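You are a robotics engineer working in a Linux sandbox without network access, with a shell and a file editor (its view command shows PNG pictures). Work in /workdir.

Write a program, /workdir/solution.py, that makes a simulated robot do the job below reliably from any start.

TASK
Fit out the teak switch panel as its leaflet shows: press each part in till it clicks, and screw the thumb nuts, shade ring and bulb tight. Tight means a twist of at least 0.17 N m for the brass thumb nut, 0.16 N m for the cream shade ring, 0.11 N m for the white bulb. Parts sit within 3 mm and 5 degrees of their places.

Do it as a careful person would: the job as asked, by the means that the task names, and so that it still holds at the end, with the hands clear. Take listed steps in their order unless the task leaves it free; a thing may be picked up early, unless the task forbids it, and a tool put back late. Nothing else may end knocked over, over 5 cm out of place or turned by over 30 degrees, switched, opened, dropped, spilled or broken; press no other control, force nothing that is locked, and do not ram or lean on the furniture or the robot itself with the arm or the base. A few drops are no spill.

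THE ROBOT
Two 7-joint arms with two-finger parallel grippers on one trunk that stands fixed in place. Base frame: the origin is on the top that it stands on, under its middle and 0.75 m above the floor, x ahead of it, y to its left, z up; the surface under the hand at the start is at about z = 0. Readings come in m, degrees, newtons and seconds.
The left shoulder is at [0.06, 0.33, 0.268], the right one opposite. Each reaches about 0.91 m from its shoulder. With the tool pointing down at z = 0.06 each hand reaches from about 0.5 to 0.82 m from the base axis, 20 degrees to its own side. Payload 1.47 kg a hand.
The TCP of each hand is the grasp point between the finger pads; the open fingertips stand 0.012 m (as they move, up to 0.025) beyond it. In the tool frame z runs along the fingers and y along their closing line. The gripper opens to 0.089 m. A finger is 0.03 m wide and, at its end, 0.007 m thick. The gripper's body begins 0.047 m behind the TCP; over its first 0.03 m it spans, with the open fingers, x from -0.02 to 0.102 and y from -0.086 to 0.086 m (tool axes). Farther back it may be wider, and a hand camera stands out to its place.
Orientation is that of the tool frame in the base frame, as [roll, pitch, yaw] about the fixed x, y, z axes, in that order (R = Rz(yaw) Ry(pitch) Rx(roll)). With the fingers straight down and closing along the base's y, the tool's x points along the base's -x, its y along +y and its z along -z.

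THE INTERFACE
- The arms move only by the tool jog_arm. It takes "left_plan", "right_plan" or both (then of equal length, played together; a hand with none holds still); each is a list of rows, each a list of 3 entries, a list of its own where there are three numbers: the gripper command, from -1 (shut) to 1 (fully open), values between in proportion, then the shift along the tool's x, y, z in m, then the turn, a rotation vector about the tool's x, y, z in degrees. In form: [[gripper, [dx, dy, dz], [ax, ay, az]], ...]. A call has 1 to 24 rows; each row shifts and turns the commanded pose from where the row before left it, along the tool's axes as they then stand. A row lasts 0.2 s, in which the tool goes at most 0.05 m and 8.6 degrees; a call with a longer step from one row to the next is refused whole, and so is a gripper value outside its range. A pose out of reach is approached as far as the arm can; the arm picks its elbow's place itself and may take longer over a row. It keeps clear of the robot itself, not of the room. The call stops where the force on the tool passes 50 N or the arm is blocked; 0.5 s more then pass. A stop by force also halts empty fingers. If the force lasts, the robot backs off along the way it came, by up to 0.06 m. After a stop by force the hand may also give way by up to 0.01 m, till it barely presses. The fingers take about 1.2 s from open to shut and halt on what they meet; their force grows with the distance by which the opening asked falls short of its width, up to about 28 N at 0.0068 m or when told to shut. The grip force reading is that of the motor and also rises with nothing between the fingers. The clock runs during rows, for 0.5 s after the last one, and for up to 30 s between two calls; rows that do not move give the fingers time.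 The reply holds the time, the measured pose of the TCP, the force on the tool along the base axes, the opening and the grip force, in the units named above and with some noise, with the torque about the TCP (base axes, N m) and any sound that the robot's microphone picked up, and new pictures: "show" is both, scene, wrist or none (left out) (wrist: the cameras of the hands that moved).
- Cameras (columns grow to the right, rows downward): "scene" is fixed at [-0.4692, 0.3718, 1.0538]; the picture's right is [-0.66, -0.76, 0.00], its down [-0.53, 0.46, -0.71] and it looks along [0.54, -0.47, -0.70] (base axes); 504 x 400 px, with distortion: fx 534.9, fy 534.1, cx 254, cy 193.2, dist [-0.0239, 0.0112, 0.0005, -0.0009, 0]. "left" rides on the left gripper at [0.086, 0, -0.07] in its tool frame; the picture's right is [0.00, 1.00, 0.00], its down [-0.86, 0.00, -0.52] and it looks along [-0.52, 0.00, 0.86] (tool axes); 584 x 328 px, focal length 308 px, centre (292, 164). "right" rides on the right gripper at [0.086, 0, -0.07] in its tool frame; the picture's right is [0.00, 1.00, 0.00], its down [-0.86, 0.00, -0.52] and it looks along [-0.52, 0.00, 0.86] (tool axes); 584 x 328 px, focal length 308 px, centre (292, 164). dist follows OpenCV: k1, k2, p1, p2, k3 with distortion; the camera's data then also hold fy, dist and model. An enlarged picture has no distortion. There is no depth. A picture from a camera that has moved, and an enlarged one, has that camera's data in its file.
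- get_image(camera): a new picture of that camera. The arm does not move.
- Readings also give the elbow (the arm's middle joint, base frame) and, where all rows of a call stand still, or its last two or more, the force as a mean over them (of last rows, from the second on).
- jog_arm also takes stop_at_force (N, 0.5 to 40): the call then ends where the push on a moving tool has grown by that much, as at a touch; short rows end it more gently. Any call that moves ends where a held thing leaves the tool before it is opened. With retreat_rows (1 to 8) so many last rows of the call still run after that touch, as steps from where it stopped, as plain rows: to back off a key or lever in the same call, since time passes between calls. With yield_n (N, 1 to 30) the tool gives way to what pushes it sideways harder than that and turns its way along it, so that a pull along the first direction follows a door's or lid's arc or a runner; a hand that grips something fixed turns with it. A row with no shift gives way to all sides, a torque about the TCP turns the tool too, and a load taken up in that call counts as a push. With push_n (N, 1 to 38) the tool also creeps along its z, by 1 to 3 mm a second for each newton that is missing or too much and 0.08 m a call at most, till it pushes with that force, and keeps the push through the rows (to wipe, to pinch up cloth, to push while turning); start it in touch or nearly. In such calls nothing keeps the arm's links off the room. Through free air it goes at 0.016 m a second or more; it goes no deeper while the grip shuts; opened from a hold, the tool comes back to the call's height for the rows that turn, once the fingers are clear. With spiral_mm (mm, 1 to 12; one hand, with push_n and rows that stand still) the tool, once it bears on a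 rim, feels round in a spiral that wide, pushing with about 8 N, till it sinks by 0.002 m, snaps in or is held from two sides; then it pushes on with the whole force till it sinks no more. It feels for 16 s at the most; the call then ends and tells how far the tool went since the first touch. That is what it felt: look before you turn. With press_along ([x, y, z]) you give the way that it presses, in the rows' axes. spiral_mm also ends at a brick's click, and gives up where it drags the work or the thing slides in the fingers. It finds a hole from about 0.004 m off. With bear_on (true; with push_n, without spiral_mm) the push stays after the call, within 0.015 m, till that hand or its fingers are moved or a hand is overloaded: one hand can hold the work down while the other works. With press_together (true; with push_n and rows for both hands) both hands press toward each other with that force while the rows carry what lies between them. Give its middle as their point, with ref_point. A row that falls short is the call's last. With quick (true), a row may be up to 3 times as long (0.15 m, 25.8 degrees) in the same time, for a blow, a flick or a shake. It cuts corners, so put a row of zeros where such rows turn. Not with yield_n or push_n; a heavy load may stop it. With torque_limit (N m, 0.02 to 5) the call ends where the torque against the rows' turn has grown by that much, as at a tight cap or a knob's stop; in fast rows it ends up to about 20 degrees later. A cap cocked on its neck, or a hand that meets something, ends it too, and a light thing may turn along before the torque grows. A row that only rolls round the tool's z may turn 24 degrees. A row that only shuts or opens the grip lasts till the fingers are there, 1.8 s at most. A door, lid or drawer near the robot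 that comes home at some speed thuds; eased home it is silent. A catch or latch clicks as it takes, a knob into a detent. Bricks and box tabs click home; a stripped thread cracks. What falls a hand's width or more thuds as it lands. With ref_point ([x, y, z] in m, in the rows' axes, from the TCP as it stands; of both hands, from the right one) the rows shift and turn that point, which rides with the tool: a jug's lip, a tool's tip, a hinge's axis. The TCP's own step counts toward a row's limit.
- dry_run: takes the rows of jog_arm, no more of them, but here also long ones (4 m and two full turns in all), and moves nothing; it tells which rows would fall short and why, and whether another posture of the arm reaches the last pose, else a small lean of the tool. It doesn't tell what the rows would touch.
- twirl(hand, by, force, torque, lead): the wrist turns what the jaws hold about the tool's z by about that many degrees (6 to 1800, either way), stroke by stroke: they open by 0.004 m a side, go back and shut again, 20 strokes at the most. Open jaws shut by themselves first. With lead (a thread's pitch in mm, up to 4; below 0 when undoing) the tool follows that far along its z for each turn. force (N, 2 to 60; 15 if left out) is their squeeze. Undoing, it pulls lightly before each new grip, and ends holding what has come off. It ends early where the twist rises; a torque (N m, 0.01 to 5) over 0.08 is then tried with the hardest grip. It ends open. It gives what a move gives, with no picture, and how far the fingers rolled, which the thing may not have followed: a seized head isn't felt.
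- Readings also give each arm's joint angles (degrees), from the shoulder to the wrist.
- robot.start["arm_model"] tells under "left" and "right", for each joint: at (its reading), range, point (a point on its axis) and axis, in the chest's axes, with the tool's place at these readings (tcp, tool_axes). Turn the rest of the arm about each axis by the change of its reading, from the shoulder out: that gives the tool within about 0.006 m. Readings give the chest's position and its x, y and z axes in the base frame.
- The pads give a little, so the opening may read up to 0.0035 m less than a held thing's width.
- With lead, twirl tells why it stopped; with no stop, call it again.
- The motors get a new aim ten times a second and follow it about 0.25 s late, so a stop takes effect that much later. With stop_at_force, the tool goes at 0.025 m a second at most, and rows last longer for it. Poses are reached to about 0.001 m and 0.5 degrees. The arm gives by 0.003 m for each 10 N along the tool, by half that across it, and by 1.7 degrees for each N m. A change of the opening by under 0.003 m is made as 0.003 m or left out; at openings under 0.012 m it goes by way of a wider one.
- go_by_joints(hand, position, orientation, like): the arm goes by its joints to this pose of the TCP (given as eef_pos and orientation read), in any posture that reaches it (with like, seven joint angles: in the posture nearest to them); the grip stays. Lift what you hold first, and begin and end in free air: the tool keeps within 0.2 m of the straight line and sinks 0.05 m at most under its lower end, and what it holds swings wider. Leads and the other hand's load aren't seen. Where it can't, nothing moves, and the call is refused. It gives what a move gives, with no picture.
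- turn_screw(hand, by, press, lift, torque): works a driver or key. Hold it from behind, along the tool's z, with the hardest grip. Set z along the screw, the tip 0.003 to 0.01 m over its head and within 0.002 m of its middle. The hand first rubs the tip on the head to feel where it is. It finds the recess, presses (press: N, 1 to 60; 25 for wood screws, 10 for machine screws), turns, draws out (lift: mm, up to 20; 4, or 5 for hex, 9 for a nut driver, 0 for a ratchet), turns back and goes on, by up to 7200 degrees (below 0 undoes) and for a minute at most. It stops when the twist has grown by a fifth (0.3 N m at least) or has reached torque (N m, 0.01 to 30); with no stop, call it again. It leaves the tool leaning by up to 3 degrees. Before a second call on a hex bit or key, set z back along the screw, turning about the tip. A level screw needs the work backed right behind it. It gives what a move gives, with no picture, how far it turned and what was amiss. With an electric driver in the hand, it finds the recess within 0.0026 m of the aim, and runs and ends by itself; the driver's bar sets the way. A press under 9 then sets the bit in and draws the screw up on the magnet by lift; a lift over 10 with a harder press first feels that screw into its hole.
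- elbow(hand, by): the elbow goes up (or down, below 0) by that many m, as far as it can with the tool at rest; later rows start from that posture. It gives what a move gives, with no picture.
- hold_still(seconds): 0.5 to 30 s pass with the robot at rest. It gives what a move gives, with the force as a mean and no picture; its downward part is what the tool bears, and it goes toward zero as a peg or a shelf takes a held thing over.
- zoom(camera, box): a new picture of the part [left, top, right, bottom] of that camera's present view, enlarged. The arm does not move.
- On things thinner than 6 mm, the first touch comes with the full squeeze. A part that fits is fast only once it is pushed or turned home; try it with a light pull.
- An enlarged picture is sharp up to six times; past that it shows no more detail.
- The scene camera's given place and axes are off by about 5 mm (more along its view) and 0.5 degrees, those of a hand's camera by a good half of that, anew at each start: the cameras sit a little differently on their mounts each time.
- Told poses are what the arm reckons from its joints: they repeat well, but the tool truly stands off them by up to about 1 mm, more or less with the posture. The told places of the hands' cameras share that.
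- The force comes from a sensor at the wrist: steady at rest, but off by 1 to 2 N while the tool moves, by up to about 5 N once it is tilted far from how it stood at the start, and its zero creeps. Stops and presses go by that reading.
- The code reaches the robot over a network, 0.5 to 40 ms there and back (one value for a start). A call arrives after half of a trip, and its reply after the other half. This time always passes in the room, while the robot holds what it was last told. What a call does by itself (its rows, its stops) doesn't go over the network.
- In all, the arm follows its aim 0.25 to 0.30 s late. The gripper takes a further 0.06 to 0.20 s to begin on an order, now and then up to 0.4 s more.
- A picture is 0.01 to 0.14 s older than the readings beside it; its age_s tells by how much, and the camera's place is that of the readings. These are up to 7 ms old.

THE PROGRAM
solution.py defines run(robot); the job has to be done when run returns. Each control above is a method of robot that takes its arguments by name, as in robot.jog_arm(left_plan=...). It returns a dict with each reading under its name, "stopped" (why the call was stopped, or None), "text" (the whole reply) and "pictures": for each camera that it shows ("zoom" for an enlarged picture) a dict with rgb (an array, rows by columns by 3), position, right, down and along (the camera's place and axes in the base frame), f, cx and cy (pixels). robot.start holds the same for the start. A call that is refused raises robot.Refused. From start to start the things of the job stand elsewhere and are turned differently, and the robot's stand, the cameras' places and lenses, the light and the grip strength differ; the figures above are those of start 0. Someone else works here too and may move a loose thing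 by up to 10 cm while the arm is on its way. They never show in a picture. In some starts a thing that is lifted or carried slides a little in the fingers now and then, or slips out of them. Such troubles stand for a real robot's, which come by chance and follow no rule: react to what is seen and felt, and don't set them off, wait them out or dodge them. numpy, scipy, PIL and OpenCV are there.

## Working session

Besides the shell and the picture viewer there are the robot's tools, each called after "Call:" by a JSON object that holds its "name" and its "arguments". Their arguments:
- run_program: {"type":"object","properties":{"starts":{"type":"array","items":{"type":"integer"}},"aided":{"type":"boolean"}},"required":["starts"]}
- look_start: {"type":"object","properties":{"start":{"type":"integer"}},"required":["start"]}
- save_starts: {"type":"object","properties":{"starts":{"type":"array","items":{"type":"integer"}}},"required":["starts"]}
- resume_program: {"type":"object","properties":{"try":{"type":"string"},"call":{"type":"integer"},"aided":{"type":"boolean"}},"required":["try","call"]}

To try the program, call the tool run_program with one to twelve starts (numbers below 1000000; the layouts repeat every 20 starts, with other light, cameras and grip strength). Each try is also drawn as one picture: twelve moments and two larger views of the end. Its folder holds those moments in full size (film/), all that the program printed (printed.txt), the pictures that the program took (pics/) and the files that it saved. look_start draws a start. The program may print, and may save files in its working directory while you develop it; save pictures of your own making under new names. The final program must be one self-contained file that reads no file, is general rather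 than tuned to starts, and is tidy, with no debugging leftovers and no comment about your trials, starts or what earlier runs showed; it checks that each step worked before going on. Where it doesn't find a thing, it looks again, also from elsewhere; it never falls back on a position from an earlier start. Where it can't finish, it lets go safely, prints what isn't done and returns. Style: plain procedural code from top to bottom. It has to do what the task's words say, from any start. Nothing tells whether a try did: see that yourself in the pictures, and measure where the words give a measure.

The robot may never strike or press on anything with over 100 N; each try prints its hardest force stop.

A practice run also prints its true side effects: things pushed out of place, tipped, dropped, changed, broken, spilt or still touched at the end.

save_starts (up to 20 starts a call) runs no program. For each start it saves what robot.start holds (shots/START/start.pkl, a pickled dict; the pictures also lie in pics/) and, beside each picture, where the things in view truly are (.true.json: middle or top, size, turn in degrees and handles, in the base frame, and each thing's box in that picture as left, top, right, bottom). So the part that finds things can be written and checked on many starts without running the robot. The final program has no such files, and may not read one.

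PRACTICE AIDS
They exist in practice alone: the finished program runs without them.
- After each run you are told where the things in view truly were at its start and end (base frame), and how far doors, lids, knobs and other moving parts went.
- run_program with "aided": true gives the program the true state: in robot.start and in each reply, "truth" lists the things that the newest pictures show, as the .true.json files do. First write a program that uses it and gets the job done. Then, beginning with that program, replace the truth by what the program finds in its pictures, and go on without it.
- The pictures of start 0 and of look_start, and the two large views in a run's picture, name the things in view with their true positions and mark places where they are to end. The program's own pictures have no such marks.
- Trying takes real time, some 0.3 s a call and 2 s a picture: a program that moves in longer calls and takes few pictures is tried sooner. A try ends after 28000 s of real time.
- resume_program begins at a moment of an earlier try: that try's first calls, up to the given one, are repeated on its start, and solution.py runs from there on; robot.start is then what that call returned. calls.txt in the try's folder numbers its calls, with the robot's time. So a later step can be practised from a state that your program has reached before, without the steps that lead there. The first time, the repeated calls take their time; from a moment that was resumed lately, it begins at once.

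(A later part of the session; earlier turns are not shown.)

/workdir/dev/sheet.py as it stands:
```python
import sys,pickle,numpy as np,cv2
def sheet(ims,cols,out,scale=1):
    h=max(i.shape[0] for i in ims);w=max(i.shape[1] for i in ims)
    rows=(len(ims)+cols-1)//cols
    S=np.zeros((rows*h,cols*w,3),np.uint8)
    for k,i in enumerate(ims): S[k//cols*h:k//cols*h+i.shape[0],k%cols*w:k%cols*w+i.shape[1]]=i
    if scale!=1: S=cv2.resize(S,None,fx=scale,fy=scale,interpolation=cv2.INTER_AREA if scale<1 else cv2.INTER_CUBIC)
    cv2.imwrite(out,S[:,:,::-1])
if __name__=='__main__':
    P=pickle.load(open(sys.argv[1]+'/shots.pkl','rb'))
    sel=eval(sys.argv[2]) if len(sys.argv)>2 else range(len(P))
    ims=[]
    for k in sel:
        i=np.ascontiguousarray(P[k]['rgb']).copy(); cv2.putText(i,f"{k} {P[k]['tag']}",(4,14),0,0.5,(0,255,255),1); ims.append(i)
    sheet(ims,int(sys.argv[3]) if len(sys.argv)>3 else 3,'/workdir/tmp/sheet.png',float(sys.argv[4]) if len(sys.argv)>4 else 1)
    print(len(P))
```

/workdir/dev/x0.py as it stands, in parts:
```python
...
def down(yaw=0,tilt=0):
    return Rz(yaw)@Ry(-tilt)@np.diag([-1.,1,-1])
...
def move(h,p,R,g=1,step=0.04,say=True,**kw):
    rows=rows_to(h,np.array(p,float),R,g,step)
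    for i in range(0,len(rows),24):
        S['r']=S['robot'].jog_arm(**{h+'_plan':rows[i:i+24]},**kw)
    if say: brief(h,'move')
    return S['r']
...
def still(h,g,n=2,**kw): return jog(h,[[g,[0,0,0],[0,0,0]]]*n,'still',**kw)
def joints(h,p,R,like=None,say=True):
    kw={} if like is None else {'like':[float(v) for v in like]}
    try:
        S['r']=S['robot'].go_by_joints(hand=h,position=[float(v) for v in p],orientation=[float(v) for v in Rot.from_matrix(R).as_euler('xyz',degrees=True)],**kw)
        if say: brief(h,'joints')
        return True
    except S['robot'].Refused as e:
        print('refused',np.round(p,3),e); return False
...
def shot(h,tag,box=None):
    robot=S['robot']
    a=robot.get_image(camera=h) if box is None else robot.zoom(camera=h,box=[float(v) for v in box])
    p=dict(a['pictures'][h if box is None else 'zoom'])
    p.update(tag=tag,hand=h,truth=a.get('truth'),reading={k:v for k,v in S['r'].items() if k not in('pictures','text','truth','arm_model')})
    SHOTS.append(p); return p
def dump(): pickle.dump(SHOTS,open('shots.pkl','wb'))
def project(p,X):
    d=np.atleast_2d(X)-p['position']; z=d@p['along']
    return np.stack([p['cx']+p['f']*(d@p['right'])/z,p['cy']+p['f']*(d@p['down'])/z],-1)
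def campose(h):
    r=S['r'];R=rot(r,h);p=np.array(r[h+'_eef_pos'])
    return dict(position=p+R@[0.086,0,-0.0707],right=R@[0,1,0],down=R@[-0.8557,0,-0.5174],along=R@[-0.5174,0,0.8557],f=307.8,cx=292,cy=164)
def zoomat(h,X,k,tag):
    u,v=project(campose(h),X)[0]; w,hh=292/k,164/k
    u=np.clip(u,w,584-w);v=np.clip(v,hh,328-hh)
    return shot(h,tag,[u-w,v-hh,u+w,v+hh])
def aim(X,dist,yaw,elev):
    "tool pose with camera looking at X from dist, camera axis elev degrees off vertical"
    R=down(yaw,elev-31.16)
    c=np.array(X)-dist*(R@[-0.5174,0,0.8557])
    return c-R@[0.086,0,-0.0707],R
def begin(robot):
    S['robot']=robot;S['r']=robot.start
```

View /workdir/tmp/sheet.png

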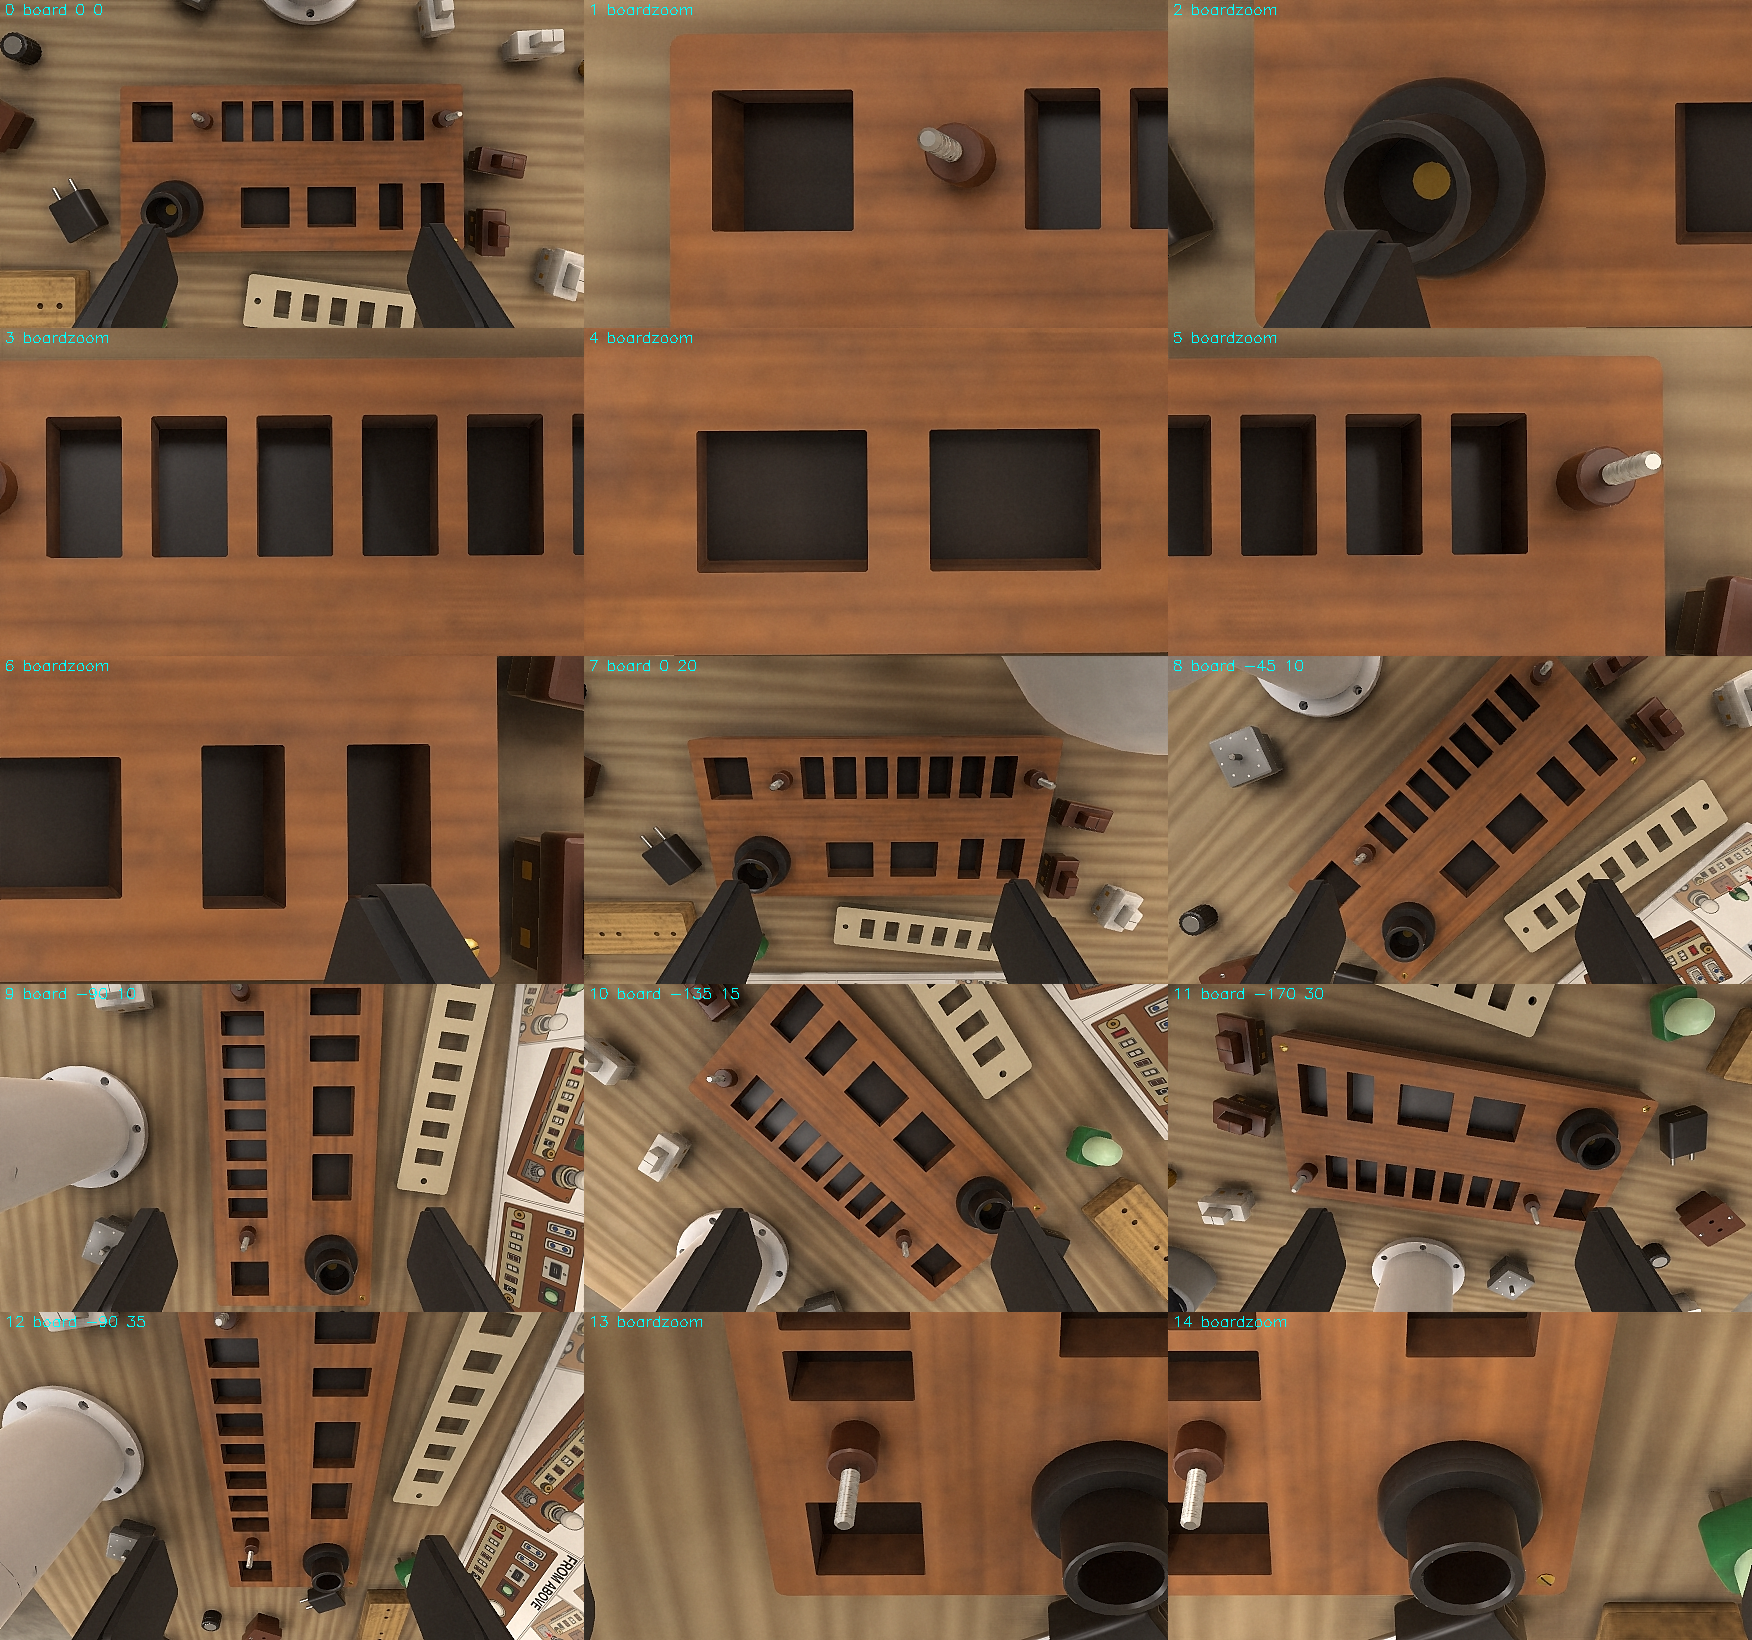

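```bash
cd /workdir; python3 -c "
import pickle
P=pickle.load(open('runs/005_start0/shots.pkl','rb'))
A={}
for p in P:
    for t in p['truth'] or []: A[(t['name'],tuple(t['centre']))]=t
for k,t in A.items(): print(t)
print([len(p['truth']) for p in P])
"
```

```text
{'name': 'teak board', 'centre': [0.275, -0.35, 0.034], 'size': [0.33, 0.16, 0.068], 'yaw': -90.0, 'tilt': 0, 'foot_top_z': [0.0, 0.068]}
{'name': 'cream cover strip', 'centre': [0.428, -0.274, 0.005], 'size': [0.25, 0.054, 0.01], 'yaw': -98.0, 'tilt': 0, 'foot_top_z': [0.0, 0.01]}
{'name': 'red indicator module', 'centre': [0.264, 0.019, 0.022], 'size': [0.024, 0.046, 0.044], 'yaw': 26.0, 'tilt': 0, 'foot_top_z': [0.0, 0.044]}
{'name': 'white switch module', 'centre': [0.382, -0.08, 0.022], 'size': [0.024, 0.046, 0.044], 'yaw': 74.0, 'tilt': 0, 'foot_top_z': [0.0, 0.044]}
{'name': 'white switch module', 'centre': [0.119, -0.204, 0.022], 'size': [0.024, 0.046, 0.044], 'yaw': 97.0, 'tilt': 0, 'foot_top_z': [0.0, 0.044]}
{'name': 'brown switch module', 'centre': [0.34, -0.154, 0.022], 'size': [0.024, 0.046, 0.044], 'yaw': -92.0, 'tilt': 0, 'foot_top_z': [0.0, 0.044]}
{'name': 'white switch module', 'centre': [0.153, -0.106, 0.022], 'size': [0.024, 0.046, 0.044], 'yaw': 3.0, 'tilt': 0, 'foot_top_z': [0.0, 0.044]}
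{'name': 'brown switch module', 'centre': [0.271, -0.145, 0.022], 'size': [0.024, 0.046, 0.044], 'yaw': -11.0, 'tilt': 0, 'foot_top_z': [0.0, 0.044]}
{'name': 'black bell push module', 'centre': [0.356, 0.083, 0.022], 'size': [0.024, 0.046, 0.044], 'yaw': 132.0, 'tilt': 0, 'foot_top_z': [0.0, 0.044]}
{'name': 'brass thumb nut', 'centre': [0.178, 0.121, 0.009], 'size': [0.024, 0.024, 0.018], 'yaw': -68.0, 'tilt': 0, 'foot_top_z': [0.0, 0.018]}
{'name': 'brass thumb nut', 'centre': [0.172, -0.035, 0.009], 'size': [0.024, 0.024, 0.018], 'yaw': 59.0, 'tilt': 0, 'foot_top_z': [0.0, 0.018]}
{'name': 'porcelain fuse carrier', 'centre': [0.541, -0.037, 0.022], 'size': [0.028, 0.052, 0.044], 'yaw': -150.0, 'tilt': 0, 'foot_top_z': [0.0, 0.045]}
{'name': 'porcelain fuse carrier', 'centre': [0.44, 0.096, 0.022], 'size': [0.028, 0.052, 0.044], 'yaw': -32.0, 'tilt': 0, 'foot_top_z': [0.0, 0.045]}
{'name': 'white socket module', 'centre': [0.049, -0.712, 0.015], 'size': [0.052, 0.046, 0.03], 'yaw': 125.0, 'tilt': 0, 'foot_top_z': [0.0, 0.03]}
{'name': 'brown socket module', 'centre': [0.227, -0.652, 0.015], 'size': [0.052, 0.046, 0.03], 'yaw': 60.0, 'tilt': 0, 'foot_top_z': [0.0, 0.03]}
{'name': 'black charger', 'centre': [0.316, -0.573, 0.011], 'size': [0.036, 0.022, 0.06], 'yaw': 119.0, 'tilt': 90, 'foot_top_z': [0.0, 0.022]}
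{'name': 'green night light', 'centre': [0.423, -0.494, 0.031], 'size': [0.036, 0.026, 0.062], 'yaw': 33.0, 'tilt': 0, 'foot_top_z': [0.0, 0.062]}
[16, 16, 16, 16, 16, 16, 16, 16, 16, 16, 16, 16, 16, 16, 16, 16, 16, 16, 16, 16, 16, 16, 16, 16, 16, 16, 16, 16, 16]
```

```bash
cd /workdir; python3 - <<'E'
import pickle,numpy as np
p=pickle.load(open('shots/0/start.pkl','rb'))['pictures']['right']
for u,v,z in [(273,224,0.016),(355,27,0.02),(329,198,0.02),(292,201,0.02)]:
    d=p['along']+p['right']*(u-292)/p['f']+p['down']*(v-164)/p['f']
    print(p['position']+d*(z-p['position'][2])/d[2])
E
cat > dev/e2.py <<'E'
def run(robot):
    begin(robot)
    right={'bulb':(0.272,-0.756,0.039),'ring':(0.470,-0.743,0.008),'knob':(0.148,-0.625,0.01),'wsock':(0.049,-0.712,0.015),'bsock':(0.227,-0.652,0.015),'charger':(0.316,-0.573,0.011),'night':(0.423,-0.494,0.031),'reg':(0.084,-0.451,0.021),'rack':(0.425,-0.65,0.01),'holder':(0.312,-0.463,0.05),'strip':(0.415,-0.365,0.005)}
    left={'red':(0.264,0.019,0.022),'white':(0.382,-0.08,0.022),'brown':(0.271,-0.145,0.022),'bell':(0.356,0.083,0.022),'nut':(0.178,0.121,0.009),'fuse':(0.44,0.096,0.022),'stud':(0.23,-0.205,0.05)}
    def series(h,parts,views):
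        for X,d,yaw,el in views:
            p,R=aim(X,d,yaw,el)
            if not joints(h,p,R): continue
            still(h,1,3)
            shot(h,f'view {yaw} {el}')
            for n,P in parts.items():
                u,v=project(campose(h),np.array(P))[0]
                dist=(np.array(P)-campose(h)['position'])@campose(h)['along']
                if dist>0 and 30<u<554 and 25<v<300 and (v<215 or 200<u<385 or u<70 or u>520):
                    k=min(6,dist*328/307.8/(0.17 if n in('rack','strip') else 0.1 if n=='bulb' else 0.075))
                    zoomat(h,np.array(P),max(1.2,k),n)
    move('left',[0.35,0.25,0.35],down())
    series('right',right,[((0.27,-0.65,0),0.36,0,0),((0.35,-0.62,0),0.33,-90,50),((0.25,-0.65,0),0.33,180,50),((0.35,-0.65,0),0.3,-10,55),((0.25,-0.6,0),0.35,90,50),((0.12,-0.6,0),0.33,-170,25),((0.42,-0.6,0),0.3,0,10)])
    move('right',[0.3,-0.62,0.3],down())
    series('left',left,[((0.32,0.02,0),0.33,0,0),((0.32,0.0,0),0.3,-90,58),((0.3,0.03,0),0.3,180,50),((0.38,0.05,0),0.28,-30,58),((0.25,0.1,0),0.3,-130,50)])
    shot('left','end')
    for X,d,yaw,el in [((0.3,0.45,0),0.4,0,0),((0.1,0.1,0),0.45,180,25)]:
        if joints('left',*aim(X,d,yaw,el)): still('left',1); shot('left','fan')
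    dump()
E
cat dev/x0.py dev/e2.py > solution.py
```

```text
[ 0.47339424 -0.74490476  0.016     ]
[ 0.15173617 -0.63492423  0.02      ]
[ 0.41251234 -0.65006537  0.02      ]
[ 0.4188717 -0.7113286  0.02     ]
```

Call:
{"name": "run_program", "arguments": {"starts": [0], "aided": true}}

```text
start 0: the program ran to its end; ended at 60 s after 120 calls; force stops 0; side effects: none; picture: runs/006_start0/film.png
truly, at the start (base frame, m): teak board middle [0.275, -0.35, 0.034], turned -90.0 degrees; cream cover strip middle [0.428, -0.274, 0.005], turned -98.0 degrees; red indicator module middle [0.264, 0.019, 0.022], turned 26.0 degrees; white switch module middle [0.382, -0.08, 0.022], turned 74.0 degrees; white switch module middle [0.119, -0.204, 0.022], turned 97.0 degrees; brown switch module middle [0.34, -0.154, 0.022], turned -92.0 degrees; white switch module middle [0.153, -0.106, 0.022], turned 3.0 degrees; brown switch module middle [0.271, -0.145, 0.022], turned -11.0 degrees; black bell push module middle [0.356, 0.083, 0.022], turned 132.0 degrees; brass thumb nut middle [0.178, 0.121, 0.009], turned -68.0 degrees; brass thumb nut middle [0.172, -0.035, 0.009], turned 59.0 degrees; porcelain fuse carrier middle [0.541, -0.037, 0.022], turned -150.0 degrees; porcelain fuse carrier middle [0.44, 0.096, 0.022], turned -32.0 degrees; white socket module middle [0.049, -0.712, 0.015], turned 125.0 degrees; brown socket module middle [0.227, -0.652, 0.015], turned 60.0 degrees; black charger middle [0.316, -0.573, 0.011], turned 119.0 degrees
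truly, at the end (base frame, m): teak board middle [0.275, -0.35, 0.034], turned -90.0 degrees; cream cover strip middle [0.428, -0.274, 0.005], turned -98.0 degrees; red indicator module middle [0.264, 0.019, 0.022], turned 26.0 degrees; white switch module middle [0.382, -0.08, 0.022], turned 74.0 degrees; white switch module middle [0.119, -0.204, 0.022], turned 97.0 degrees; brown switch module middle [0.34, -0.154, 0.022], turned -92.0 degrees; white switch module middle [0.153, -0.106, 0.022], turned 3.0 degrees; brown switch module middle [0.271, -0.145, 0.022], turned -11.0 degrees; black bell push module middle [0.356, 0.083, 0.022], turned 132.0 degrees; brass thumb nut middle [0.178, 0.121, 0.009], turned -68.0 degrees; brass thumb nut middle [0.172, -0.035, 0.009], turned 59.0 degrees; porcelain fuse carrier middle [0.541, -0.037, 0.022], turned -150.0 degrees; porcelain fuse carrier middle [0.44, 0.096, 0.022], turned -32.0 degrees; white socket module middle [0.049, -0.712, 0.015], turned 125.0 degrees; brown socket module middle [0.227, -0.652, 0.015], turned 60.0 degrees; black charger middle [0.316, -0.573, 0.011], turned 119.0 degrees
 F [-0.3, 0.1, -0.1] T [-0.01, -0.04, 0.02] gap 0.0887 0.1 q [-11.3, -33.1, 34.1, 161.7, 57.9, 53.5, 70.5] STOP None []
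still t 41.6 left [0.32, 0.1455, 0.1348] [-179.9, 26.7, 89.9] F [-0.4, -0.3, 0.0] T [0.04, -0.05, 0.03] gap 0.0887 0.1 q [-11.2, -33.0, 34.1, 161.7, 57.8, 53.5, 70.4] STOP None ["left joints allow a turn about the tool's z of: [330.0, -110.0]"]
joints t 43.6 left [0.4256, 0.0299, 0.1537] [-179.9, 19.0, -0.3] F [-0.6, -0.4, 0.1] T [0.05, -0.08, -0.03] gap 0.0887 0.1 q [32.1, 17.2, 2.6, 106.3, 10.2, 72.7, 30.0] STOP None []
still t 44.7 left [0.4255, 0.0298, 0.1534] [-179.9, 18.9, -0.1] F [-0.5, 0.3, 0.1] T [-0.04, -0.07, 0.01] gap 0.0887 0.0 q [32.1, 17.1, 2.7, 106.4, 10.2, 72.5, 30.2] STOP None ["left joints allow a turn about the tool's z of: [210.0, -150.0]"]
joints t 47.7 left [0.2684, 0.114, 0.1246] [-179.7, 27.3, 149.9] F [-0.4, -0.3, 0.2] T [0.05, -0.03, 0.03] gap 0.0887 0.0 q [104.7, -21.3, -29.8, 160.5, 117.5, -33.1, 97.2] STOP None []
still t 48.9 left [0.2684, 0.1141, 0.1247] [-179.8, 26.9, 149.9] F [0.0, 0.0, 0.3] T [0.01, 0.02, 0.0] gap 0.0887 0.0 q [105.1, -21.2, -30.6, 160.0, 118.4, -33.3, 95.9] STOP None ["left joints allow a turn about the tool's z of: [280.0, -140.0]"]
joints t 51.6 left [0.3308, 0.1966, 0.1538] [179.6, 19.0, 50.0] F [0.0, -0.1, 0.0] T [0.02, 0.0, -0.01] gap 0.0887 0.0 q [11.0, -21.5, 3.6, 151.0, 21.4, 60.5, 52.0] STOP None []
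still t 52.8 left [0.3307, 0.1965, 0.1537] [-180.0, 19.0, 50.0] F [-0.4, -0.3, 0.0] T [0.04, -0.05, 0.0] gap 0.0887 0.0 q [11.0, -21.2, 3.7, 150.7, 21.2, 60.8, 52.2] STOP None ["left joints allow a turn about the tool's z of: [300.0, -130.0]"]
joints t 55.5 left [0.3376, 0.4501, 0.2949] [-180.0, -31.2, -179.8] F [-0.3, -0.4, -0.4] T [0.07, 0.01, -0.04] gap 0.0887 0.0 q [-82.0, -18.8, 57.7, 115.5, 1.0, 102.7, 150.4] STOP None []
still t 56.5 left [0.3375, 0.45, 0.2947] [-180.0, -31.2, 180.0] F [-0.2, -0.4, -0.3] T [0.06, 0.02, -0.04] gap 0.0887 0.1 q [-81.9, -18.7, 57.7, 115.5, 1.0, 102.7, 150.4] STOP None ["left joints allow a turn about the tool's z of: [330.0, -120.0]"]
joints t 59.4 left [0.2117, 0.1001, 0.3281] [179.9, -6.2, 0.0] F [0.2, -0.1, -0.1] T [0.03, 0.03, 0.0] gap 0.0887 0.1 q [25.8, -48.3, 22.6, 137.1, 12.7, 84.2, 41.2] STOP None []
still t 60.3 left [0.212, 0.1002, 0.328] [179.9, -6.2, 0.2] F [0.4, -0.3, -0.1] T [0.05, 0.07, 0.0] gap 0.0887 0.0 q [25.6, -48.2, 22.7, 137.0, 12.7, 84.3, 41.3] STOP None ["left joints allow a turn about the tool's z of: [310.0, -180.0]"]
```

```bash
cd /workdir; python3 - <<'E'
import pickle,sys,cv2,numpy as np,collections
sys.path.insert(0,'dev')
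from sheet import sheet
P=pickle.load(open('runs/006_start0/shots.pkl','rb'))
by=collections.defaultdict(list)
for k,p in enumerate(P): by[p['tag'].split()[0]].append(k)
print(dict(by))
def crop(k):
    i=P[k]['rgb'][:,110:474].copy(); cv2.putText(i,f"{k} {P[k]['tag']}",(4,14),0,0.5,(0,255,255),1); return i
a=[k for n in ['red','white','brown','bell','nut','fuse','stud'] for k in by[n]]
sheet([crop(k) for k in a],5,'tmp/a.png')
a=[k for n in ['bulb','ring','knob','wsock','bsock'] for k in by[n]]
sheet([crop(k) for k in a],5,'tmp/b.png')
a=[k for n in ['charger','night','reg','holder','strip','rack'] for k in by[n]]
sheet([crop(k) for k in a],5,'tmp/c.png')
E
```

```text
{'view': [0, 8, 18, 25, 33, 41, 47, 53, 60, 68, 75, 81], 'bulb': [1, 9, 19, 26, 34, 42], 'knob': [2, 11, 20, 35, 43], 'bsock': [3, 13, 22, 28, 37, 45], 'charger': [4, 14, 23, 29, 38, 48], 'rack': [5, 16, 31, 39, 50], 'holder': [6, 17, 24, 32, 40, 51], 'strip': [7, 52], 'ring': [10, 27], 'wsock': [12, 21, 36, 44], 'night': [15, 30, 49], 'reg': [46], 'red': [54, 61, 69, 76, 82], 'brown': [55, 63, 71, 78], 'bell': [56, 64, 72, 79, 84], 'nut': [57, 65, 73, 85], 'fuse': [58, 66, 74, 80, 86], 'stud': [59, 67], 'white': [62, 70, 77, 83], 'end': [87], 'fan': [88, 89]}
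```

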